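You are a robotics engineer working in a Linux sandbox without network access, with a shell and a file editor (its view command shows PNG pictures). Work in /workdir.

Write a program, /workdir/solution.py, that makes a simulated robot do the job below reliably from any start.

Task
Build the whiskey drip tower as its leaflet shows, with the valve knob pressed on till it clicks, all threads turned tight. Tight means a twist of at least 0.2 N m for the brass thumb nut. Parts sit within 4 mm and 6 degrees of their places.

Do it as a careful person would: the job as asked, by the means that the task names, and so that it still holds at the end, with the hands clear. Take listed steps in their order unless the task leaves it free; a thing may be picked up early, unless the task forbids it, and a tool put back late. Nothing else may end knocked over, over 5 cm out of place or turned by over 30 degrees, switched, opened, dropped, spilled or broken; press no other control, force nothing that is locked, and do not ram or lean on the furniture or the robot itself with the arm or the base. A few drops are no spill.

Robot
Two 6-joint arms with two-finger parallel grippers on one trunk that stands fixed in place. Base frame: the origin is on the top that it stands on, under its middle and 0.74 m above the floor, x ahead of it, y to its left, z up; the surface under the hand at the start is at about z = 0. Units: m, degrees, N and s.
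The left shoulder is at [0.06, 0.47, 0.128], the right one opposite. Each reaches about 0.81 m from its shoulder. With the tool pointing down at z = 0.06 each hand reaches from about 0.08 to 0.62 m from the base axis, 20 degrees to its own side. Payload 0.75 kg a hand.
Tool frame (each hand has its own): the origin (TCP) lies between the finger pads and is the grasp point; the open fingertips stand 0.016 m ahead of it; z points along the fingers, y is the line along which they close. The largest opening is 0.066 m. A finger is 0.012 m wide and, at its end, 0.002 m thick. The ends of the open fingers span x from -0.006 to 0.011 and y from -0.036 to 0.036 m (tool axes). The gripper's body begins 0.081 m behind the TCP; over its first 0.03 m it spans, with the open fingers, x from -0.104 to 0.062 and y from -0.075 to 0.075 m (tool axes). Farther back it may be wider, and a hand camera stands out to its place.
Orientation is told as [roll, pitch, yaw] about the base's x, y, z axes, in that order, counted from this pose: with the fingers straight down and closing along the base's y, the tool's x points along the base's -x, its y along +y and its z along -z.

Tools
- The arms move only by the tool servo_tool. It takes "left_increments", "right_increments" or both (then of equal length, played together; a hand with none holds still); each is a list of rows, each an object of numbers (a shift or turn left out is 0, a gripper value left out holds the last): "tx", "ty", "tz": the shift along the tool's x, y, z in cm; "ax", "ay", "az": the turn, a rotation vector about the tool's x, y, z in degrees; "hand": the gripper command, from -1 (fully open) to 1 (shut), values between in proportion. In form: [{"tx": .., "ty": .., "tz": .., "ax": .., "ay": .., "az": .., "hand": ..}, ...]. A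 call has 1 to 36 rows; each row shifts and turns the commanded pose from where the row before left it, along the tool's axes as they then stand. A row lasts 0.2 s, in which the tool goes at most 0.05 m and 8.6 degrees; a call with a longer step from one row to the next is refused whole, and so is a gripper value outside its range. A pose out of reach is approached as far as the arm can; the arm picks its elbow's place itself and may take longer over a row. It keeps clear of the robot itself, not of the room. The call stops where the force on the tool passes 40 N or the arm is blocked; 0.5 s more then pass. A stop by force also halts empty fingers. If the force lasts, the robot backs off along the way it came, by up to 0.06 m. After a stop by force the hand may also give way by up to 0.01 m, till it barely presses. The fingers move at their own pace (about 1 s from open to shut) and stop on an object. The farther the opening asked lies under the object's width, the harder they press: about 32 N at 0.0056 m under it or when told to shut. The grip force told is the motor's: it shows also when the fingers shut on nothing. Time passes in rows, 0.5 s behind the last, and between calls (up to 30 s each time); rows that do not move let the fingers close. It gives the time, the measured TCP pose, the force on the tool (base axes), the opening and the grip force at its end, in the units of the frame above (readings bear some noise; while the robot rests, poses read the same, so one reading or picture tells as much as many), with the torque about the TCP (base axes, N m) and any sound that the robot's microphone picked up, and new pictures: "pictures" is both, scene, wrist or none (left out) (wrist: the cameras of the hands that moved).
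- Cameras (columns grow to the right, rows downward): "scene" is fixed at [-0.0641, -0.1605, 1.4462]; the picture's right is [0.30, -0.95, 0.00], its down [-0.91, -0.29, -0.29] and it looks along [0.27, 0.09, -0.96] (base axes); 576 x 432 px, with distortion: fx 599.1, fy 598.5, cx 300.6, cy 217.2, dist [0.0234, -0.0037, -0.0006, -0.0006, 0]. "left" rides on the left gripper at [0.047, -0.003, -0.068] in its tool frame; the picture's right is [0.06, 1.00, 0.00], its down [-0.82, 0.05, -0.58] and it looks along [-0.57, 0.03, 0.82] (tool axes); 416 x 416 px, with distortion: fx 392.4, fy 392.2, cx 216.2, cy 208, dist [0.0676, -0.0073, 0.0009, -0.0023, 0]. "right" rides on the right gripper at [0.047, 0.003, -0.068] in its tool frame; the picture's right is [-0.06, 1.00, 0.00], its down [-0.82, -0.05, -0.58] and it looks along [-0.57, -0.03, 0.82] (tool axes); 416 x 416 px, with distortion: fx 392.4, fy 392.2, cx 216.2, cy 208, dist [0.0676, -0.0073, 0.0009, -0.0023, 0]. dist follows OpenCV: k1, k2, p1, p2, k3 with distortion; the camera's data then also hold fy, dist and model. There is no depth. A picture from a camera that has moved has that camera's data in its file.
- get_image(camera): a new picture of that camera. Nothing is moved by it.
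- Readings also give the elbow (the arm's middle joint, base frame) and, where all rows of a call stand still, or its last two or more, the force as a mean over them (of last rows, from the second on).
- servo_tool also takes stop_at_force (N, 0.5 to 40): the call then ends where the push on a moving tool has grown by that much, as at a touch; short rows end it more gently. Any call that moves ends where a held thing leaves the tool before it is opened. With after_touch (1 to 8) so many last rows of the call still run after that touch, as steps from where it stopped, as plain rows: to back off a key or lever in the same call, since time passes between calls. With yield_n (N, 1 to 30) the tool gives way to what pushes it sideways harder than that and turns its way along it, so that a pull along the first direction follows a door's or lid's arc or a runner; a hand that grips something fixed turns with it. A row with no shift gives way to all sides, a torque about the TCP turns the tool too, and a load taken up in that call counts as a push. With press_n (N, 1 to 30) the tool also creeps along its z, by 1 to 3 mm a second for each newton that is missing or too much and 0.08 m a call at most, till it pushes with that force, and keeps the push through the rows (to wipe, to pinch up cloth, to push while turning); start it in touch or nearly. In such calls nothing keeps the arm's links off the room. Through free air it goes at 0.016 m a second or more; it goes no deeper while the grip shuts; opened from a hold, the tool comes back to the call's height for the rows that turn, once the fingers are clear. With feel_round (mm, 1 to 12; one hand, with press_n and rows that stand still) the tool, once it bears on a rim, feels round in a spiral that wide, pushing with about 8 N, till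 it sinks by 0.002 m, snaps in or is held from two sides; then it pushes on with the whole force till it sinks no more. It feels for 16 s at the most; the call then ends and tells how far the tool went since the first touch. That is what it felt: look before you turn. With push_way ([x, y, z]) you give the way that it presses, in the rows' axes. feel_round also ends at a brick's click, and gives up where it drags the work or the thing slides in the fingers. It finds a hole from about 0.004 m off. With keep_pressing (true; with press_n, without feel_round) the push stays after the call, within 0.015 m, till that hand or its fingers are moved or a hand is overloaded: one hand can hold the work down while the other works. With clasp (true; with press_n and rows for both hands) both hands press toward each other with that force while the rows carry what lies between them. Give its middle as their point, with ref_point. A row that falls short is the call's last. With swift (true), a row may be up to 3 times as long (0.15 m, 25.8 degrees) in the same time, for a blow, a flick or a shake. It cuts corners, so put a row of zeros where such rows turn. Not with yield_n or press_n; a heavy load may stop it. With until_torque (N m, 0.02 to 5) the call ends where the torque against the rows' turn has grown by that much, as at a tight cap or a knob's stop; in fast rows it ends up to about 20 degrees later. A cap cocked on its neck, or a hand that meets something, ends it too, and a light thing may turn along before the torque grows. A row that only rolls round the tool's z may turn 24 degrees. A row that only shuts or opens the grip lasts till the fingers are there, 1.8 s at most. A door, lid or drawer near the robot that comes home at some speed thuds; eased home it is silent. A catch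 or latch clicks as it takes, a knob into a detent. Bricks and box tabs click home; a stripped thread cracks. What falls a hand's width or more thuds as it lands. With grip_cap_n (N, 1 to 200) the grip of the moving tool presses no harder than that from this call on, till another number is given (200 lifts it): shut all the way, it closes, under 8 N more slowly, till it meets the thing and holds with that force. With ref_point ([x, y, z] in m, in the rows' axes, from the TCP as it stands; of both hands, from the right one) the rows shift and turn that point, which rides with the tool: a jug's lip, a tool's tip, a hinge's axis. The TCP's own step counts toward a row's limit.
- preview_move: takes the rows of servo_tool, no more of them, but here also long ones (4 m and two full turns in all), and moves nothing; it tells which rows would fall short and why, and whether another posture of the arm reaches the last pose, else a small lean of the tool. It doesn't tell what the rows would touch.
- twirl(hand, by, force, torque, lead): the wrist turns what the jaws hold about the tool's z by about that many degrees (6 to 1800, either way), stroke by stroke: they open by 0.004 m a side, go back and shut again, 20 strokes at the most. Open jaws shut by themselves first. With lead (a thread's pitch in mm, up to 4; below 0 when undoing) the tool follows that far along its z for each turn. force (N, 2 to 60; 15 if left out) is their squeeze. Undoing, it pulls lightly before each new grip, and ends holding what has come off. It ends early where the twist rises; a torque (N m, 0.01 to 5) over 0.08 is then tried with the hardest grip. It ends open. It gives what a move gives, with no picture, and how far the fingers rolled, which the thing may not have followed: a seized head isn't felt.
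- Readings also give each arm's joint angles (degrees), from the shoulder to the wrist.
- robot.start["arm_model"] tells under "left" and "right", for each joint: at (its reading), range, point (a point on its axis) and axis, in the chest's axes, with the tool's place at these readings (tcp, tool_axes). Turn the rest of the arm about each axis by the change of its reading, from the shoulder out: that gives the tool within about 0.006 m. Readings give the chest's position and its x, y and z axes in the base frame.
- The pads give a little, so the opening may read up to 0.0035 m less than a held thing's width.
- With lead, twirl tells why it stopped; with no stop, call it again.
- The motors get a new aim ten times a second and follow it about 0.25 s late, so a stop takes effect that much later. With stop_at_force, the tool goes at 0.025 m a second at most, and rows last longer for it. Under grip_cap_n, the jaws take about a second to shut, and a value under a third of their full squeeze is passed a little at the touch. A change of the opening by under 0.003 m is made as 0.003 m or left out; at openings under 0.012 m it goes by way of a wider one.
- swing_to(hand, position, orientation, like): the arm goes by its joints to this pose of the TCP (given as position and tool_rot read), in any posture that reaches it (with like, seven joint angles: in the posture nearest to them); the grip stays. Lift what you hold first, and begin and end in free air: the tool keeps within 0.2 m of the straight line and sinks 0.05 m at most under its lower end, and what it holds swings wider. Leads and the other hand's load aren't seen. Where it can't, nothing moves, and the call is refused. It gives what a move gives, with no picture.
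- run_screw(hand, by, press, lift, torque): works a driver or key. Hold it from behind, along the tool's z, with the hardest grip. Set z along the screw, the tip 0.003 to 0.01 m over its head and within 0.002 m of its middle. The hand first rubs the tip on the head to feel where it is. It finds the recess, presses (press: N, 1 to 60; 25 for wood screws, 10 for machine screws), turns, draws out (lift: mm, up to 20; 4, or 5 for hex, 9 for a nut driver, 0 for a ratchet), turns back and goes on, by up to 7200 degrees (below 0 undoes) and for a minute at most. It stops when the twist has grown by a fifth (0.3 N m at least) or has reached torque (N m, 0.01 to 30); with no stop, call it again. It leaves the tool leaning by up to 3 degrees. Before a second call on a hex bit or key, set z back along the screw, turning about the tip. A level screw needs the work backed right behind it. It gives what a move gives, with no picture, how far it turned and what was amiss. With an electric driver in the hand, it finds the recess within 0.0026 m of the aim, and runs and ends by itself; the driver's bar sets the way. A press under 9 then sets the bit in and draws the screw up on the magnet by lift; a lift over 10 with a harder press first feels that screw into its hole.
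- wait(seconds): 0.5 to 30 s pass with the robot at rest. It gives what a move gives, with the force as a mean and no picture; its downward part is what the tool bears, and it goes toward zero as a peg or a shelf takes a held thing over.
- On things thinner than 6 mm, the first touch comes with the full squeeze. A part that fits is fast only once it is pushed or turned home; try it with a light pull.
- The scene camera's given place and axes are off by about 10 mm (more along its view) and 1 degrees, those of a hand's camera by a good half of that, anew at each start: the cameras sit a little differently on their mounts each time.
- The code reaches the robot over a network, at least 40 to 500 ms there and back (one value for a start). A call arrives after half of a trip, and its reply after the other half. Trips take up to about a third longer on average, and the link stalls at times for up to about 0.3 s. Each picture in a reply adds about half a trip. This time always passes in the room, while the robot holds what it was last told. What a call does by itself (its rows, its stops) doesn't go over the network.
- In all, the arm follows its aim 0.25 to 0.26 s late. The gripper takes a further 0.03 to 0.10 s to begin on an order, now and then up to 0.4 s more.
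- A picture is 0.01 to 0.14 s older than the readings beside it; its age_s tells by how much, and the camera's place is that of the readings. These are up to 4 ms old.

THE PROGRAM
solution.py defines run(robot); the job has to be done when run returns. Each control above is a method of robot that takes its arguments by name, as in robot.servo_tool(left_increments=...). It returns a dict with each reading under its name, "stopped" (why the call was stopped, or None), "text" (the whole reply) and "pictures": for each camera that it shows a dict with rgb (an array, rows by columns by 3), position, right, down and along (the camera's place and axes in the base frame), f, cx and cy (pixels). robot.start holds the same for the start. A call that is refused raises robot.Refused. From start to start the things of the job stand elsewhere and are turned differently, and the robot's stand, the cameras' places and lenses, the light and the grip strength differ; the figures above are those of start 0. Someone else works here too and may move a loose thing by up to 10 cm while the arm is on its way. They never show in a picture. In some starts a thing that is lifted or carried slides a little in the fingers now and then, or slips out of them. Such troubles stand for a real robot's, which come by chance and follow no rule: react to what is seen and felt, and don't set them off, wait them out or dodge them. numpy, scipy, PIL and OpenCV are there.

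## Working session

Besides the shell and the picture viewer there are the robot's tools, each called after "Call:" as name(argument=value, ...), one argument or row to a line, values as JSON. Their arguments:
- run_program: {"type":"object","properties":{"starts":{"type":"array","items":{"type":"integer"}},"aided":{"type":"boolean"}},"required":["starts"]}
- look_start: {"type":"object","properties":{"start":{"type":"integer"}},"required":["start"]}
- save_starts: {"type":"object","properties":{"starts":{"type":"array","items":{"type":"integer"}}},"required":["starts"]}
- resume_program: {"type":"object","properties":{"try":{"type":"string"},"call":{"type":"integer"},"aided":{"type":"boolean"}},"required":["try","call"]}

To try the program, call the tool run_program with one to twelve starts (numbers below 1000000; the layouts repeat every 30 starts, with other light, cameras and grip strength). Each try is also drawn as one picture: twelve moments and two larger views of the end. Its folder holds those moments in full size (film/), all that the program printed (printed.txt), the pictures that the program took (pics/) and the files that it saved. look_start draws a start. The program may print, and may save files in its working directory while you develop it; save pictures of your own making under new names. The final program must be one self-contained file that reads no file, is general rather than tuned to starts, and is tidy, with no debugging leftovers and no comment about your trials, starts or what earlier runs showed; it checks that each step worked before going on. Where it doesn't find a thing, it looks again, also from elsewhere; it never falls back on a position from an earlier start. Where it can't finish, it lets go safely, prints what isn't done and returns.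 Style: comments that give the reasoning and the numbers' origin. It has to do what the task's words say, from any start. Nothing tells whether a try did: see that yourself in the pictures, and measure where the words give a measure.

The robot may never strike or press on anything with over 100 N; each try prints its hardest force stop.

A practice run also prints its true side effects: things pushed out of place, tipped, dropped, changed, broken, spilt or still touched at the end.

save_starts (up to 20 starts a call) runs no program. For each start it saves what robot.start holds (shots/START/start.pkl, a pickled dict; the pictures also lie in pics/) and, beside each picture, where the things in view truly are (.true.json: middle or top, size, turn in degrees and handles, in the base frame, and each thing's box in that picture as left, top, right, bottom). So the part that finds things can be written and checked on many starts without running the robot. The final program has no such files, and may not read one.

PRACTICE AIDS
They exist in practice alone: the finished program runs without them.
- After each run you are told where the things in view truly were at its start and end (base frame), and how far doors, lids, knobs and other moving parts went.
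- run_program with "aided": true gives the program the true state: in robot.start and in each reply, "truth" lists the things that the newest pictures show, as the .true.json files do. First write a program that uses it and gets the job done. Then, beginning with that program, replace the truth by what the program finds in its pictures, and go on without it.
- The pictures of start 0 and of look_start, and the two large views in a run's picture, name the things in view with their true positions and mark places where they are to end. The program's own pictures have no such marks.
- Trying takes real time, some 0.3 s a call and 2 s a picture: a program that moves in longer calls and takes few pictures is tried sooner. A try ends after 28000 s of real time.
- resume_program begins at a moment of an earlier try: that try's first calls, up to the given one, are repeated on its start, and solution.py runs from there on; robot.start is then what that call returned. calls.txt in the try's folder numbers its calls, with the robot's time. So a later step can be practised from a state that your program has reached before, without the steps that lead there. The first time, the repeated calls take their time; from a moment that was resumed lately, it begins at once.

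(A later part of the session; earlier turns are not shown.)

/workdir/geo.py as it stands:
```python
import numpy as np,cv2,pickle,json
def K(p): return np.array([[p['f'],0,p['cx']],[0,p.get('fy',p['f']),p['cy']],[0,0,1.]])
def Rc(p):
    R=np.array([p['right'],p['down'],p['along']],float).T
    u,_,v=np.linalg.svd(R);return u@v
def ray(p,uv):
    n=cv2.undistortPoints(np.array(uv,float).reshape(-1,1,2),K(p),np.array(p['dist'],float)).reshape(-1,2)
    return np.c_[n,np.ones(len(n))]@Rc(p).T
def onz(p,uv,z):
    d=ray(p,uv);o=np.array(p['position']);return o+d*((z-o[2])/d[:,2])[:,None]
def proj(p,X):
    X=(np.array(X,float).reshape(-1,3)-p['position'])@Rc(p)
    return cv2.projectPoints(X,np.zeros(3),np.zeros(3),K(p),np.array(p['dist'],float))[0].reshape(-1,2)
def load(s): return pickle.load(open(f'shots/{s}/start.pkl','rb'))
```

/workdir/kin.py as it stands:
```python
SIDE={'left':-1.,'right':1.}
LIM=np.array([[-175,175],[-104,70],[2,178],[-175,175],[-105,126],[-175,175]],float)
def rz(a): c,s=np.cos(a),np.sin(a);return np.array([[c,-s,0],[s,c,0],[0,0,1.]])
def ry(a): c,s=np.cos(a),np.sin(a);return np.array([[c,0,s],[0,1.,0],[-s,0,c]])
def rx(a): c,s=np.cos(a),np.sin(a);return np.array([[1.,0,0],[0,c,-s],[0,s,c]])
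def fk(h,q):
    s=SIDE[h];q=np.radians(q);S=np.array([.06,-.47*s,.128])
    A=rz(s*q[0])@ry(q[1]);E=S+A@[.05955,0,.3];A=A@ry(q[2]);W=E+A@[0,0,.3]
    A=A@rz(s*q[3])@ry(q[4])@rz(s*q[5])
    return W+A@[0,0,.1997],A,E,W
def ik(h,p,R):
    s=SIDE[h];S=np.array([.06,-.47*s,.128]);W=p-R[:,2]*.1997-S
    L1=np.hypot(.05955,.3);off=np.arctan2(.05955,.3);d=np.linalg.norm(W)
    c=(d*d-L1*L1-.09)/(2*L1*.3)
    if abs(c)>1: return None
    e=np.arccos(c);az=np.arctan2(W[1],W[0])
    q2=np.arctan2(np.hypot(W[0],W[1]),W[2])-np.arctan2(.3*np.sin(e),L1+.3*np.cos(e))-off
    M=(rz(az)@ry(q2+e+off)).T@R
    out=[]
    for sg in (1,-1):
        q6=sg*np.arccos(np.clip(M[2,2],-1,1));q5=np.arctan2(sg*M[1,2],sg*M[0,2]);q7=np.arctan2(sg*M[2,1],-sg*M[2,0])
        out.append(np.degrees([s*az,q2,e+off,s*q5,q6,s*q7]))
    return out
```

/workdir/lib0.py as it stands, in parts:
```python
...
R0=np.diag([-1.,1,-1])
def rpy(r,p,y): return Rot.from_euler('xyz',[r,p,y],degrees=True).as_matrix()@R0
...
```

View /workdir/v/a.png

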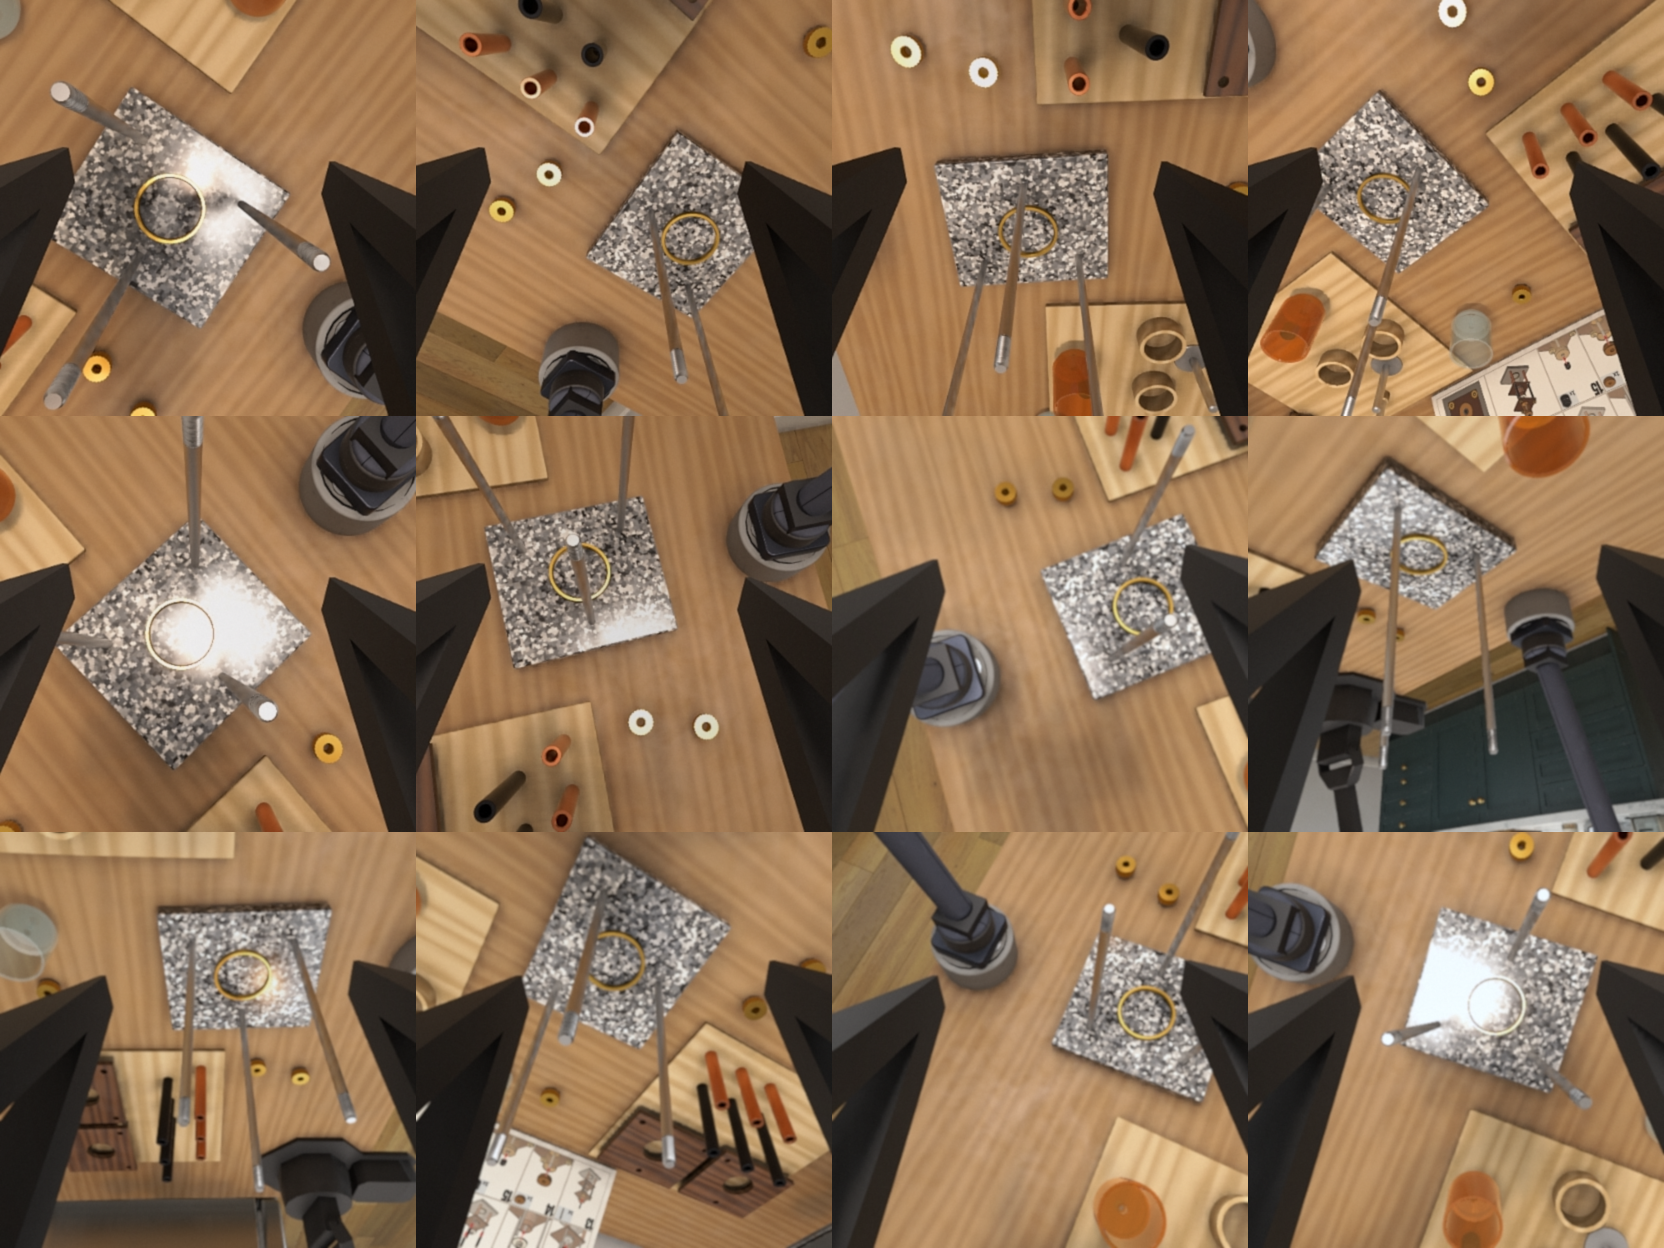

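```bash
cd /workdir; cat > ba1.py <<'E'
import sys,pickle,cv2,numpy as np
from geo import *
from scipy.spatial.transform import Rotation as Rot
from scipy.optimize import least_squares
from scipy.sparse import lil_matrix
run=sys.argv[1]
L=pickle.load(open(run+'/log.pkl','rb'))
c=np.array([.225,.007]);Z=.016;S=.0007;N=420
gx,gy=np.meshgrid((np.arange(N)-N/2)*S+c[0],(np.arange(N)-N/2)*S+c[1])
G=np.c_[gx.ravel(),gy.ravel(),np.full(N*N,Z)]
sift=cv2.SIFT_create(contrastThreshold=.03)
F=[]
for l in L:
    p=l['pictures'][l['h']];uv=proj(p,G).reshape(N,N,2).astype('f4')
    o=cv2.remap(p['rgb'],uv[...,0],uv[...,1],cv2.INTER_CUBIC)
    hsv=cv2.cvtColor(cv2.GaussianBlur(o,(0,0),3),cv2.COLOR_RGB2HSV)
    m=cv2.erode(((hsv[...,1]<70)&(hsv[...,2]>60)).astype('u1'),np.ones((7,7)))
    k,d=sift.detectAndCompute(cv2.cvtColor(o,cv2.COLOR_RGB2GRAY),m)
    xy=np.array([a.pt for a in k]);W=np.c_[(xy-N/2)*S+c,np.full(len(xy),Z)]
    F.append((W,d,proj(p,W),p))
par={}
def find(a):
    while par.setdefault(a,a)!=a:a=par[a]
    return a
bf=cv2.BFMatcher()
for i in range(len(F)):
    for j in range(i+1,len(F)):
        if (j-i)%4!=1 and j-i>3: continue
        m=[a for a,b in bf.knnMatch(F[i][1],F[j][1],k=2) if a.distance<.75*b.distance]
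        m=[a for a in m if np.linalg.norm(F[i][0][a.queryIdx]-F[j][0][a.trainIdx])<.07]
        if len(m)<15: continue
        H,inl=cv2.findHomography(np.array([F[i][0][a.queryIdx,:2] for a in m])*1000,np.array([F[j][0][a.trainIdx,:2] for a in m])*1000,cv2.RANSAC,.8)
        if inl.sum()<12: continue
        for a,o in zip(m,inl.ravel()):
            if o: par[find((i,a.queryIdx))]=find((j,a.trainIdx))
T={}
for a in list(par):T.setdefault(find(a),[]).append(a)
T=[t for t in T.values() if len(t)>=6];print(len(T))
ob=np.array([(n,i,k) for n,t in enumerate(T) for i,k in t])
nv=np.array([(ray(F[i][3],F[i][2][k])@Rc(F[i][3]))[0,:2] for n,i,k in ob])
X0=np.array([np.mean([F[i][0][k,:2] for i,k in t],0) for t in T])
P0=np.array([f[3]['position'] for f in F]);R0=np.array([Rc(f[3]) for f in F]);n=len(F)
def unpack(x):
    a=x[:6*n].reshape(n,6);return P0+a[:,:3],Rot.from_rotvec(a[:,3:]).as_matrix()@R0,x[6*n:].reshape(-1,2)
def res(x):
    P,R,X=unpack(x);X=np.c_[X,np.full(len(X),Z)]
    v=np.einsum('nji,nj->ni',R[ob[:,1]],X[ob[:,0]]-P[ob[:,1]])
    return np.r_[((v[:,:2]/v[:,2:]-nv)*392).ravel(),(x[:6*n].reshape(n,6)*[20,20,20,1,1,1]).ravel()]
J=lil_matrix((2*len(ob)+6*n,6*n+2*len(T)),dtype=int)
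for r,(t,i,k) in enumerate(ob): J[2*r:2*r+2,6*i:6*i+6]=1;J[2*r:2*r+2,6*n+2*t:6*n+2*t+2]=1
for i in range(6*n):J[2*len(ob)+i,i]=1
from scipy.optimize._numdiff import approx_derivative,group_columns
import scipy.sparse as sp,scipy.sparse.linalg as sl
x=np.r_[np.zeros(6*n),X0.ravel()];J=J.tocsr();g=group_columns(J)
for it in range(14):
    r=res(x);w=1/np.sqrt(1+(r/(20 if it<4 else .7))**2);w[2*len(ob):]=1
    A=sp.diags(w)@approx_derivative(res,x,method='2-point',sparsity=(J,g))
    x-=sl.spsolve((A.T@A).tocsc(),A.T@(w*r))
r=res(x)[:2*len(ob)];print('med px',np.median(abs(r)),len(ob))
P,R,X=unpack(x);cnt=np.bincount(ob[:,1],minlength=n)
pickle.dump((P,R,cnt),open(run+'/ba.pkl','wb'))
acc=[]
for f,p_,R_ in zip(F,P,R):
    p=dict(f[3],position=p_,right=R_[:,0],down=R_[:,1],along=R_[:,2]);uv=proj(p,G).reshape(N,N,2).astype('f4')
    acc.append(cv2.remap(p['rgb'],uv[...,0],uv[...,1],cv2.INTER_CUBIC))
cv2.imwrite(run+'/ortho.png',cv2.resize(np.median(acc,0).astype('u1')[...,::-1],None,fx=2,fy=2))
np.set_printoptions(precision=1,suppress=True,linewidth=200)
for i in range(0,n,3):
    print(L[i]['h'][0],cnt[i],np.delete(L[i][L[i]['h']+'_joint angles'],2),(P[i]-P0[i])*1000,np.degrees(Rot.from_matrix(R[i]@R0[i].T).as_rotvec()),np.degrees(Rot.from_matrix(R0[i].T@R[i]).as_rotvec()))
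E
time python3 ba1.py runs/007_start9; python3 ba1.py runs/007_start39 | head -2
```

```text
1500
med px 0.06402179523857043 40209
l 545 [  74.9   17.1   57.9   -8.7   77.5 -163.1] [-1.4 -1.4 -1.9] [-1.7  1.7 -0.1] [0.3 2.4 0.4]
l 605 [  91.5    7.7   78.6  -50.7   82.9 -101.3] [-0.1 -1.1 -6. ] [-1.   1.6 -0.5] [-1.4  1.4  0.1]
l 697 [ 56.   11.   55.7 -14.3 112.8 -96.2] [ 4.1 -2.4 -6.9] [-1.8  0.6 -0.3] [-1.6  0.9  0.7]
l 545 [ 85.4  13.9  55.3 -36.1 116.  -88. ] [ 4.7 -2.6 -6.4] [-1.1  1.1 -0.7] [-1.5  0.5  0.6]
l 817 [ 59.    3.3  69.   -5.9 114.3 -38.6] [ 2.2  2.2 -6.6] [-1.4  0.8  0. ] [-1.5 -0.6 -0.4]
l 805 [ 65.2  -3.6  75.6   0.6 114.2   7.2] [-0.6  2.9 -5.6] [-1.1  1.2  0.1] [-0.2 -1.3 -0.9]
l 763 [ 69.8  -4.6  71.5   2.3 117.5  27.3] [-1.9  2.7 -5.5] [-1.   1.3  0. ] [ 0.4 -1.4 -0.8]
l 815 [36.9 -5.4 93.8 52.8 89.1 92.2] [-0.1  0.8  2.2] [-1.7  1.4  1. ] [ 2.3 -0.  -1. ]
l 578 [ 54.8  16.8  63.9  37.2  91.9 103.6] [-3.   2.6  2.4] [-1.6  1.7  0.7] [ 2.3  0.1 -0.6]
l 527 [ 60.   24.4  32.3  26.3 115.6 114.3] [-4.5  1.3 -0.4] [-1.4  1.7 -0.1] [2.2 0.2 0.2]
l 733 [ 48.5 -12.   91.4  35.5  76.8 122.4] [-1.7 -0.5  1.2] [-2.   1.6  0.6] [ 2.3  1.1 -0.7]
l 675 [ 62.3  -5.7  81.   14.2  76.6 152.7] [-3.1 -2.  -0.5] [-1.9  1.7  0.3] [ 1.8  1.8 -0.1]
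r 455 [  88.8  -10.3   87.3  -13.7   58.9 -162.2] [ 1.   0.3 -0.3] [-1.  -0.1 -0.8] [-0.9  0.6  0.7]
r 303 [  64.9   26.3   33.6  -18.3  112.5 -119.3] [2.7 3.7 2.7] [-0.9  0.5 -0.7] [-0.4  0.7  0.9]
r 377 [  27.2   13.8   64.7   23.   108.5 -103.1] [ 6.5 -1.8 -1.2] [-0.5  1.  -0.1] [-0.4  0.5  0.9]
r 323 [ 34.   21.6  46.9   7.8 109.9 -77.5] [ 1.1 -2.9  2. ] [-0.5  1.  -0.3] [0.1 0.6 1. ]
r 435 [ 51.3  -4.3  75.8   6.  101.8 -41.6] [ 2.4 -4.2  0.9] [-0.6  0.8 -0.3] [0.5 0.4 0.8]
r 599 [ 65.1  13.   57.7  -1.4 115.3  -9.6] [ 1.1 -3.1  3.4] [-0.6  0.5 -0.5] [ 0.7 -0.   0.6]
r 567 [ 85.4  21.8  40.8  -2.1 116.7  48.7] [-1.1 -4.1  1.1] [-0.6  0.  -0.4] [ 0.4 -0.7  0. ]
r 416 [ 29.3  12.7  61.6  56.7  96.4 104.5] [-1.6 -3.3  1.5] [-0.4  0.4 -0.1] [-0.2 -0.5  0.3]
r 404 [ 40.7 -16.1  94.6  49.9  86.  107.4] [ 1.9 -0.7  1.4] [-0.5  0.4 -0.1] [-0.3 -0.5  0.3]
r 467 [ 57.3   5.5  74.5  39.5  74.5 120.2] [ 0.9 -3.6  1.6] [-0.6  0.1 -0.2] [-0.5 -0.3  0.3]
r 409 [ 61.6  16.9  46.3  24.7  95.4 135.9] [-1.8  0.1  1.4] [-0.7 -0.1 -0.3] [-0.7 -0.1  0.3]
r 465 [ 68.   29.5  34.   11.   97.9 151. ] [-0.8  2.6  2.4] [-0.9 -0.  -0.4] [-0.9 -0.2  0.4]
1901
med px 0.061012492323078704 57277
real	0m27.957s
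user	0m40.123s
sys	0m3.346s
```

View /workdir/runs/007_start9/ortho.png

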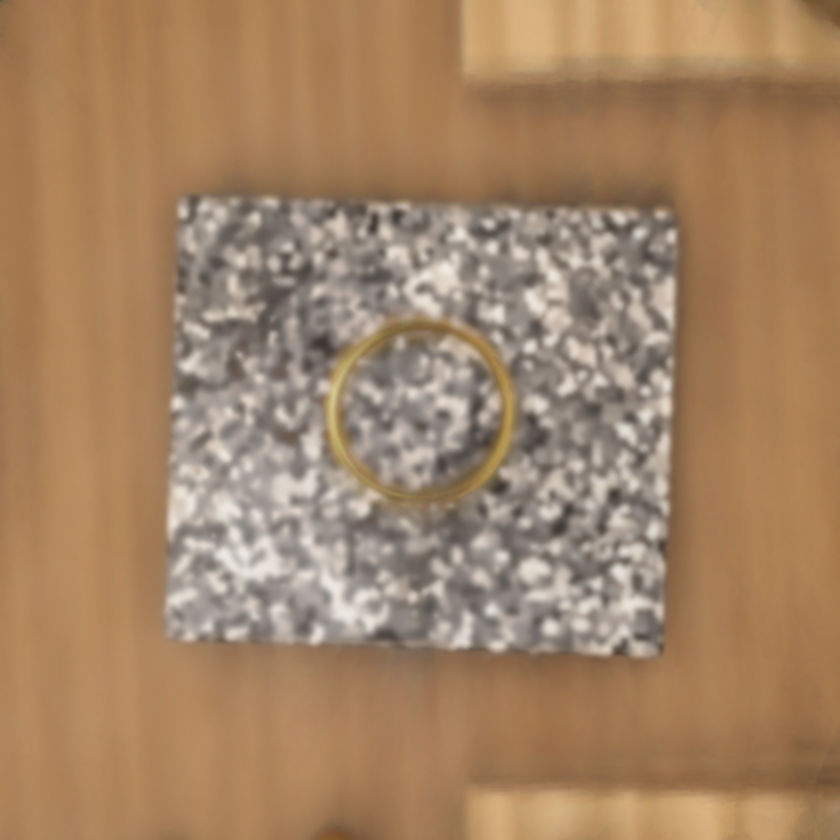

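```bash
cd /workdir; cat > fit1.py <<'E'
import sys,pickle,numpy as np
exec(open('lib0.py').read());exec(open('kin.py').read())
from geo import Rc
from scipy.optimize import least_squares
np.set_printoptions(precision=2,suppress=True,linewidth=200)
def chain(h,q):
    s=SIDE[h];q=np.radians(q);S=np.array([.06,-.47*s,.128])
    A=rz(s*q[0]);ax=[s*A[:,2],A[:,1]];A=A@ry(q[1]);E=S+A@[.05955,0,.3];ax.append(A[:,1]);A=A@ry(q[2]);W=E+A@[0,0,.3];ax.append(s*A[:,2])
    A=A@rz(s*q[3]);ax.append(A[:,1]);A=A@ry(q[4]);ax.append(s*A[:,2]);A=A@rz(s*q[5])
    return np.array([S,S,E,W,W,W]),np.array(ax),W+A@[0,0,.1997],A
def torque(h,q):
    P,A,T,R=chain(h,q)
    M=[(1,.79,P[1]+(P[2]-P[1])*.7),(2,.32,P[2]+(P[3]-P[2])*.35),(3,.41,P[2]+(P[3]-P[2])*.84),(4,.115,P[3]+R[:,2]*.047),(5,.25,P[3]+R[:,2]*.11),(5,.42,P[3]+R@[-.034,0,.094]),(5,.17,P[3]+R[:,2]*.14)]
    return np.array([sum(A[j]@np.cross(c-P[j],[0,0,-9.81*m]) for k,m,c in M if k>=j) for j in range(6)])
if __name__=='__main__':
  for run in sys.argv[1:]:
    L=pickle.load(open(run+'/log.pkl','rb'));P,R,cnt=pickle.load(open(run+'/ba.pkl','rb'))
    for h in SIDE:
        I=[i for i,l in enumerate(L) if l['h']==h and cnt[i]>100]
        Q=np.array([ik(h,np.array(L[i][h+'_position']),rpy(*L[i][h+'_tool_rot']))[0] for i in I])
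        TQ=np.array([torque(h,q) for q in Q]);DQ=np.sign(np.diff(Q,axis=0,prepend=Q[:1]))
        mp=np.mean([fk(h,q)[1].T@(L[i]['pictures'][h]['position']-fk(h,q)[0]) for i,q in zip(I,Q)],0)
        mR=Rot.from_matrix([fk(h,q)[1].T@Rc(L[i]['pictures'][h]) for i,q in zip(I,Q)]).mean().as_matrix()
        if run==sys.argv[1]:print('mount',mp*1000,mR.T.ravel()*100)
        for name,use in (('off',(0,0,0)),('off+k',(1,0,0)),('off+k+gsign',(1,1,0)),('off+k+dsign',(1,0,1)),('all',(1,1,1))):
            def res(x):
                o=[]
                for i,q,t,dq in zip(I,Q,TQ,DQ):
                    p,A,_,_=fk(h,q+x[:6]+use[0]*x[19:25]*t+use[1]*x[25:31]*np.tanh(t/.05)+use[2]*x[31:37]*dq)
                    c=p+A@(mp+x[6:9]/1000);C=A@Rot.from_rotvec(np.radians(x[9:12])).as_matrix()@mR
                    G=Rot.from_rotvec(np.radians(x[12:15])).as_matrix();o0=np.array([.225,.007,.016])
                    o.append(np.r_[(o0+G@(P[i]-o0)*(1+x[18]/100)+x[15:18]/1000-c)*1000,np.degrees(Rot.from_matrix(G@R[i]@C.T).as_rotvec())*5])
                return np.r_[np.ravel(o),x*.05]
            r=least_squares(res,np.zeros(37),loss='soft_l1');e=r.fun[:-37].reshape(-1,6);x=r.x
            print(run[-3:],h,name,'rms mm',e[:,:3].std(0),'deg',e[:,3:].std(0)/5)
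            if name in('off+k','all'):print('    off',x[:6],'mnt',x[6:12],'base',x[12:19],'\n    k',x[19:25],'g',x[25:31],'d',x[31:37])
E
python3 fit1.py runs/007_start9 runs/007_start39
```

```text
mount [ 47.44  -2.23 -68.68] [  5.9   99.83  -0.02 -81.68   4.82 -57.49 -57.39   3.41  81.82]
rt9 left off rms mm [0.37 0.43 0.19] deg [0.07 0.05 0.03]
rt9 left off+k rms mm [0.36 0.42 0.18] deg [0.07 0.04 0.04]
    off [-0.46  0.1   0.09  1.89 -0.96 -0.71] mnt [ 7.15  1.94 -5.1  -0.28  0.25 -1.16] base [ 0.32  0.16  0.16  0.76 -2.39 -1.66  2.55] 
    k [-0.    0.01  0.03  0.12  0.07  0.68] g [0. 0. 0. 0. 0. 0.] d [0. 0. 0. 0. 0. 0.]
rt9 left off+k+gsign rms mm [0.37 0.42 0.18] deg [0.07 0.04 0.04]
rt9 left off+k+dsign rms mm [0.36 0.42 0.18] deg [0.07 0.04 0.04]
rt9 left all rms mm [0.36 0.42 0.18] deg [0.07 0.04 0.04]
    off [-0.45  0.05  0.03  1.89 -0.96 -0.71] mnt [ 7.17  1.94 -5.11 -0.28  0.25 -1.17] base [ 0.32  0.16  0.15  0.7  -2.4  -1.72  2.58] 
    k [0.   0.01 0.03 0.12 0.07 0.  ] g [-0.    0.05  0.03  0.   -0.    0.02] d [ 0.01  0.01  0.    0.01 -0.   -0.  ]
mount [ 44.61   1.7  -67.15] [ -5.98  99.82  -0.06 -81.66  -4.92 -57.52 -57.42  -3.39  81.8 ]
rt9 right off rms mm [0.45 0.48 0.17] deg [0.07 0.06 0.03]
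rt9 right off+k rms mm [0.44 0.48 0.17] deg [0.07 0.06 0.03]
    off [-0.42  0.31  0.18  0.07  0.61 -0.68] mnt [  8.78  -1.68 -14.04  -0.29  -0.09   0.89] base [-0.06  0.3  -0.15 -0.01 -1.82  0.5   2.54] 
    k [ 0.   -0.01 -0.02 -0.01  0.03  2.49] g [0. 0. 0. 0. 0. 0.] d [0. 0. 0. 0. 0. 0.]
rt9 right off+k+gsign rms mm [0.44 0.48 0.17] deg [0.07 0.06 0.03]
rt9 right off+k+dsign rms mm [0.44 0.49 0.17] deg [0.07 0.06 0.03]
rt9 right all rms mm [0.44 0.49 0.17] deg [0.07 0.06 0.03]
    off [-0.42  0.16  0.07  0.07  0.59 -0.68] mnt [  8.8   -1.69 -14.04  -0.29  -0.08   0.89] base [-0.06  0.29 -0.14  0.01 -1.76  0.42  2.56] 
    k [-0.   -0.01 -0.01  0.02  0.04  0.02] g [-0.    0.16  0.07 -0.01  0.    0.5 ] d [0.   0.   0.01 0.01 0.01 0.01]
t39 left off rms mm [0.3  0.33 0.17] deg [0.05 0.04 0.04]
t39 left off+k rms mm [0.3  0.33 0.15] deg [0.05 0.04 0.04]
    off [-0.28  0.1   0.06  1.9  -0.97  0.35] mnt [-0.98 -0.55 -1.61 -0.16  0.22  0.14] base [ 0.29  0.2  -0.05  0.12 -0.41 -1.61 -0.52] 
    k [ 0.    0.01  0.03  0.14  0.03 -0.28] g [0. 0. 0. 0. 0. 0.] d [0. 0. 0. 0. 0. 0.]
t39 left off+k+gsign rms mm [0.3  0.33 0.15] deg [0.05 0.04 0.04]
t39 left off+k+dsign rms mm [0.29 0.33 0.15] deg [0.05 0.04 0.04]
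t39 left all rms mm [0.29 0.33 0.14] deg [0.05 0.04 0.04]
    off [-0.28  0.05  0.02  1.91 -0.98  0.37] mnt [-0.95 -0.56 -1.66 -0.16  0.22  0.13] base [ 0.27  0.2  -0.05  0.09 -0.45 -1.55 -0.49] 
    k [-0.    0.01  0.04  0.15 -0.02 -0.01] g [-0.    0.05  0.02 -0.    0.01 -0.16] d [ 0.01  0.   -0.    0.01 -0.01 -0.02]
t39 right off rms mm [0.24 0.3  0.18] deg [0.05 0.04 0.03]
t39 right off+k rms mm [0.24 0.3  0.19] deg [0.05 0.04 0.03]
    off [-0.36  0.26  0.14  0.05  0.64  0.7 ] mnt [ 2.66  1.42  5.72  0.45  0.15 -0.35] base [-0.05  0.25 -0.15  0.3   0.94  0.82 -0.52] 
    k [ 0.   -0.   -0.01  0.01 -0.02 -0.91] g [0. 0. 0. 0. 0. 0.] d [0. 0. 0. 0. 0. 0.]
t39 right off+k+gsign rms mm [0.25 0.31 0.19] deg [0.05 0.03 0.03]
t39 right off+k+dsign rms mm [0.23 0.3  0.18] deg [0.05 0.04 0.03]
t39 right all rms mm [0.23 0.3  0.18] deg [0.05 0.04 0.03]
    off [-0.36  0.12  0.06  0.05  0.67  0.69] mnt [ 2.67  1.41  5.68  0.45  0.15 -0.34] base [-0.05  0.24 -0.15  0.24  0.86  0.9  -0.52] 
    k [ 0.   -0.   -0.    0.07 -0.05 -0.01] g [-0.    0.12  0.06 -0.03 -0.01 -0.25] d [ 0.01 -0.01 -0.02  0.01 -0.01 -0.  ]
```

```bash
cd /workdir; cat > fit2.py <<'E'
from fit1 import *
for run in ('runs/007_start39','runs/007_start9'):
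  L=pickle.load(open(run+'/log.pkl','rb'))
  for h in SIDE:
    l=[a for a in L if a['h']==h]
    Q=np.array([ik(h,np.array(a[h+'_position']),rpy(*a[h+'_tool_rot']))[0] for a in l])
    C=np.array([ik(h,*a['cmd'])[0] for a in l]);S=np.sign(np.diff(C,axis=0));E=(C-Q)[1:]
    T=[]
    for a,q in zip(l,Q):
        P,A,t,R=chain(h,q);T.append(np.cross(A,t-P)@a[h+'_mean force']+A@a[h+'_moment'])
    T=np.array(T)[1:];G=np.array([torque(h,q) for q in Q])[1:]
    print(run,h)
    for j in range(6):
        X=np.c_[np.ones(len(S)),S[:,j],G[:,j]];b=np.linalg.lstsq(X,E[:,j],rcond=None)[0];bt=np.linalg.lstsq(X,T[:,j],rcond=None)[0]
        print(j,'lag c,s,g',b,'res %.2f'%(E[:,j]-X@b).std(),' tau',bt,'res %.2f'%(T[:,j]-X@bt).std(),'corr %.2f'%np.corrcoef(E[:,j],T[:,j])[0,1])
E
python3 fit2.py
```

```text
runs/007_start39 left
0 lag c,s,g [0.09 0.03 0.  ] res 0.26  tau [-0.01  0.03  0.  ] res 0.49 corr -0.10
1 lag c,s,g [ 1.37  0.62 -0.26] res 0.43  tau [-0.15  0.02  0.04] res 0.43 corr 0.13
2 lag c,s,g [ 5.02  0.55 -1.25] res 0.88  tau [-0.32 -1.16  0.09] res 0.44 corr -0.38
3 lag c,s,g [0.15 0.16 0.54] res 0.20  tau [-0.04  0.01 -0.13] res 0.14 corr -0.13
4 lag c,s,g [-0.06  0.12 -0.08] res 0.48  tau [ 0.28  0.54 -1.06] res 0.78 corr 0.19
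5 lag c,s,g [0.1  0.1  5.44] res 0.37  tau [ 0.    0.   -6.47] res 0.02 corr -0.24
runs/007_start39 right
0 lag c,s,g [-0.12 -0.    0.  ] res 0.30  tau [-0.13  0.11  0.  ] res 0.43 corr 0.13
1 lag c,s,g [ 0.74  0.63 -0.14] res 0.31  tau [-0.09  0.13  0.06] res 0.25 corr 0.46
2 lag c,s,g [-0.61  0.41  0.03] res 0.54  tau [ 0.55 -1.18 -0.13] res 0.44 corr -0.61
3 lag c,s,g [0.46 0.09 0.38] res 0.24  tau [0.04 0.03 0.13] res 0.13 corr 0.16
4 lag c,s,g [0.07 0.22 0.08] res 0.30  tau [-0.2   0.75  1.03] res 0.63 corr 0.42
5 lag c,s,g [  0.08   0.08 -57.36] res 0.32  tau [-0.   -0.    2.91] res 0.02 corr -0.02
runs/007_start9 left
0 lag c,s,g [-0.1 -0.1  0. ] res 0.39  tau [ 0.04 -0.    0.  ] res 0.53 corr -0.10
1 lag c,s,g [0.35 0.67 0.11] res 0.67  tau [-0.21  0.02  0.06] res 0.45 corr 0.23
2 lag c,s,g [-15.73   0.67   2.93] res 0.75  tau [ 0.12 -1.29  0.  ] res 0.32 corr -0.67
3 lag c,s,g [0.26 0.14 0.17] res 0.58  tau [-0.03  0.   -0.12] res 0.14 corr -0.46
4 lag c,s,g [ 2.44  0.45 -0.56] res 0.85  tau [ 0.31  0.58 -0.94] res 0.80 corr 0.47
5 lag c,s,g [  0.31   0.31 185.95] res 1.54  tau [ 0.    0.   -4.09] res 0.03 corr 0.01
runs/007_start9 right
0 lag c,s,g [-0.24 -0.05  0.  ] res 0.34  tau [-0.13  0.14  0.  ] res 0.40 corr 0.10
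1 lag c,s,g [ 0.49  0.66 -0.11] res 0.35  tau [-0.3   0.12  0.09] res 0.27 corr 0.41
2 lag c,s,g [-3.42  0.3   0.75] res 0.64  tau [ 0.3  -1.15 -0.08] res 0.59 corr -0.48
3 lag c,s,g [0.54 0.08 0.52] res 0.29  tau [0.04 0.01 0.13] res 0.13 corr 0.02
4 lag c,s,g [ 0.17  0.18 -0.45] res 0.39  tau [-0.24  0.75  1.05] res 0.69 corr 0.24
5 lag c,s,g [  0.02   0.02 -32.49] res 0.35  tau [-0.01 -0.01 -1.3 ] res 0.03 corr -0.24
```

```bash
cd /workdir; cat > fit2.py <<'E'
from fit1 import *
for run in ('runs/007_start39','runs/007_start9'):
  L=pickle.load(open(run+'/log.pkl','rb'))
  for h in SIDE:
    l=[a for a in L if a['h']==h]
    Q=np.array([ik(h,np.array(a[h+'_position']),rpy(*a[h+'_tool_rot']))[0] for a in l])
    C=np.array([ik(h,*a['cmd'])[0] for a in l]);S=np.tanh(np.diff(C,axis=0)/2)
    G=np.array([torque(h,q) for q in Q])[1:]
    def res(x):
        E=Rot.from_rotvec(np.radians(x[:3])).as_matrix();c=np.array([.3,0,.25])
        C=np.array([ik(h,c+E@(a['cmd'][0]-c)+x[3:6]/1000,E@a['cmd'][1])[0] for a in l])
        return np.r_[((C-Q)[1:]-S*x[6:12]-G*x[12:18]).ravel(),x*.01,x[12:]*.2]
    r=least_squares(res,np.zeros(18),loss='soft_l1',f_scale=.2)
    print(run,h,r.x[:6],'b',r.x[6:12],'g',r.x[12:],'res',r.fun[:-24].reshape(-1,6).std(0))
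E
python3 fit2.py; head -12 runs/007_start39/log.txt | cut -c1-150
```

```text
runs/007_start39 left [-1.21 -0.66  0.23  1.4  -0.49 10.58] b [0.14 0.57 0.59 0.28 0.1  0.42] g [-0.   -0.11 -0.14 -0.64 -1.12 -0.01] res [0.18 0.41 0.69 0.16 0.37 0.25]
runs/007_start39 right [ 0.62 -0.79  0.02 -0.44 -1.41  6.91] b [0.14 0.66 0.36 0.16 0.17 0.15] g [-0.   -0.16 -0.05 -0.42 -0.43 -0.01] res [0.16 0.28 0.51 0.13 0.29 0.19]
runs/007_start9 left [-1.68 -1.04 -0.12 -0.03 -1.63  4.86] b [0.06 0.67 0.62 0.23 0.16 0.08] g [-0.   -0.13 -0.25 -1.16 -0.83  0.04] res [0.2  0.35 0.57 0.12 0.35 0.25]
runs/007_start9 right [ 0.56 -0.82  0.04 -1.12 -1.21  6.17] b [0.11 0.67 0.26 0.18 0.12 0.06] g [-0.   -0.19  0.03 -0.3  -1.11  0.01] res [0.21 0.3  0.56 0.17 0.35 0.21]
left 1.1 [0.2763 0.0826 0.3292] [ 0.6  0.3 -0.4] err [-0.3  1.4 -0.8] [-0.3 -0.2  0. ] None [-3.2, 6.0, -5.3] 0.066 0.1 []
right 2.2 [ 0.329  -0.2571  0.3282] [-0.4  0.4  0.1] err [-0.8 -0.8 -1.8] [ 0.2 -0.2 -0. ] None [-1.8, -1.6, -2.7] 0.066 0.0 []
left 4.7 [0.301  0.4204 0.2987] [ 0.3  0.9 -0.2] err [ 1.   0.4 -1.3] [-0.6  0.4  0.2] None [3.2, -0.4, 2.3] 0.066 0.0 []
right 6.4 [ 0.2997 -0.419   0.2977] [-0.3  0.9  0.1] err [-0.3  1.  -2.3] [ 0.3  0.3 -0. ] None [2.5, 0.0, 2.5] 0.066 0.1 []
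left 13.2 [ 0.2281 -0.0308  0.3106] [1.000e-01 2.850e+01 1.226e+02] err [-0.9  2.8  0.6] [0.2 0.2 0.3] None [-2.6, 6.3, -4.3] 0.066 0.1 []
left 16.5 [0.1601 0.1307 0.3271] [  0.   53.7 139.3] err [-1.8 -0.5 -0.1] [-0.  -0.   0.2] None [-0.1, -3.5, 2.7] 0.066 0.1 []
left 21.3 [0.4143 0.195  0.3014] [ 1.000e-01  5.500e+00 -1.434e+02] err [-0.1  3.1  0.5] [-0.2  0.1 -0.3] None [-5.7, 4.5, -4.2] 0.066 0.1 []
left 25.6 [0.2023 0.0361 0.322 ] [ -1.3  51.3 165.1] err [-0.7 -2.8 -4.3] [0.9 0.1 0.3] None [-0.8, -6.4, 1.7] 0.066 0.1 []
left 29.6 [0.2975 0.1555 0.3632] [   0.    21.2 -150.2] err [-2.3  1.   1.8] [ 0.1 -0.1 -0. ] None [-2.8, 5.3, -5.6] 0.066 0.0 []
left 32.7 [0.3771 0.1533 0.3045] [  -0.3   -6.7 -142.5] err [0.2 3.3 0.2] [ 0.4 -0.   0.3] None [-5.3, 5.1, -3.8] 0.066 0.0 []
left 35.6 [0.3184 0.1701 0.3477] [-1.000e-01  1.280e+01 -1.465e+02] err [ 2.9 -3.7 -2.7] [-0.2  0.5 -0.3] None [4.0, -6.0, 4.8] 0.066 0.0 []
left 38.3 [0.2579 0.1098 0.3396] [   0.7   21.2 -158.4] err [-1.1  1.3  6.3] [-0.7  0.  -0.1] None [0.6, -1.0, 3.0] 0.066 0.1 []
```

```bash
cd /workdir; python3 -c "
import json
for s in range(30):
    seen={}
    for c in ('scene','left','right'):
        for t in json.load(open(f'shots/{s}/pics/000_{c}.true.json'))['things']: seen[(t['name'],tuple(t['centre']))]=t
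    g=lambda n:sorted([tuple(t['centre'][:2])+(t['yaw'],) for t in seen.values() if n in t['name']],key=lambda a:a[1])
    print(s,g('deck'),g('valve rod'),g('copper')[:1])
"
```

```text
0 [(0.458, 0.214, -90.0), (0.458, 0.366, -90.0)] [(0.49, -0.27, -90.0)] [(0.275, 0.175, -90.0)]
1 [(0.408, 0.164, -90.0), (0.408, 0.316, -90.0)] [(0.431, -0.319, -90.0)] [(0.225, 0.125, -90.0)]
2 [(0.458, 0.214, -90.0), (0.458, 0.366, -90.0)] [(0.49, -0.27, -90.0)] [(0.275, 0.175, -90.0)]
3 [(0.458, 0.214, -90.0), (0.458, 0.366, -90.0)] [(0.49, -0.27, -90.0)] [(0.275, 0.175, -90.0)]
4 [(0.427, 0.259, -86.0), (0.416, 0.411, -86.0)] [(0.49, -0.27, -90.0)] [(0.248, 0.208, -86.0)]
5 [(0.457, 0.214, -90.0), (0.457, 0.366, -90.0)] [(0.49, -0.27, -90.0)] [(0.275, 0.175, -90.0)]
6 [(0.451, 0.234, -90.0), (0.451, 0.386, -90.0)] [(0.49, -0.27, -90.0)] [(0.269, 0.194, -90.0)]
7 [(0.403, 0.203, -94.0), (0.413, 0.354, -94.0)] [(0.49, -0.27, -90.0)] [(0.218, 0.176, -94.0)]
8 [(0.458, 0.214, -90.0), (0.458, 0.366, -90.0)] [(0.49, -0.27, -90.0)] [(0.275, 0.175, -90.0)]
9 [(0.458, 0.214, -90.0), (0.458, 0.366, -90.0)] [(0.49, -0.27, -90.0)] [(0.275, 0.175, -90.0)]
10 [(0.458, 0.214, -90.0), (0.458, 0.366, -90.0)] [(0.49, -0.27, -90.0)] [(0.275, 0.175, -90.0)]
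11 [(0.458, 0.214, -90.0), (0.458, 0.366, -90.0)] [(0.49, -0.27, -90.0)] [(0.275, 0.175, -90.0)]
12 [(0.443, 0.204, -93.0), (0.45, 0.356, -93.0)] [(0.49, -0.27, -90.0)] [(0.258, 0.175, -93.0)]
13 [(0.457, 0.214, -90.0), (0.457, 0.366, -90.0)] [(0.49, -0.27, -90.0)] [(0.275, 0.175, -90.0)]
14 [(0.458, 0.214, -90.0), (0.458, 0.366, -90.0)] [(0.49, -0.27, -90.0)] [(0.275, 0.175, -90.0)]
15 [(0.458, 0.214, -90.0), (0.458, 0.366, -90.0)] [(0.49, -0.27, -90.0)] [(0.275, 0.175, -90.0)]
16 [(0.458, 0.214, -90.0), (0.458, 0.366, -90.0)] [(0.49, -0.27, -90.0)] [(0.275, 0.175, -90.0)]
17 [(0.444, 0.15, -89.0), (0.441, 0.302, -89.0)] [(0.49, -0.32, -90.0)] [(0.262, 0.107, -89.0)]
18 [(0.448, 0.262, -91.0), (0.452, 0.414, -91.0)] [(0.49, -0.27, -90.0)] [(0.265, 0.227, -91.0)]
19 [(0.458, 0.214, -90.0), (0.458, 0.366, -90.0)] [(0.49, -0.27, -90.0)] [(0.275, 0.175, -90.0)]
20 [(0.458, 0.214, -90.0), (0.458, 0.366, -90.0)] [(0.49, -0.27, -90.0)] [(0.275, 0.175, -90.0)]
21 [(0.458, 0.214, -90.0), (0.458, 0.366, -90.0)] [(0.49, -0.27, -90.0)] [(0.275, 0.175, -90.0)]
22 [(0.408, 0.214, -90.0), (0.408, 0.366, -90.0)] [(0.44, -0.27, -90.0)] [(0.225, 0.175, -90.0)]
23 [(0.458, 0.214, -90.0), (0.458, 0.366, -90.0)] [(0.49, -0.27, -90.0)] [(0.275, 0.175, -90.0)]
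24 [(0.458, 0.214, -90.0), (0.458, 0.366, -90.0)] [(0.49, -0.27, -90.0)] [(0.275, 0.175, -90.0)]
25 [(0.458, 0.214, -90.0), (0.458, 0.366, -90.0)] [(0.49, -0.27, -90.0)] [(0.275, 0.175, -90.0)]
26 [(0.458, 0.214, -90.0), (0.458, 0.366, -90.0)] [(0.49, -0.27, -90.0)] [(0.275, 0.175, -90.0)]
27 [(0.458, 0.214, -90.0), (0.458, 0.366, -90.0)] [(0.49, -0.27, -90.0)] [(0.275, 0.175, -90.0)]
28 [(0.458, 0.214, -90.0), (0.458, 0.366, -90.0)] [(0.49, -0.27, -90.0)] [(0.275, 0.175, -90.0)]
29 [(0.458, 0.214, -90.0), (0.458, 0.366, -90.0)] [(0.49, -0.27, -90.0)] [(0.275, 0.175, -90.0)]
```

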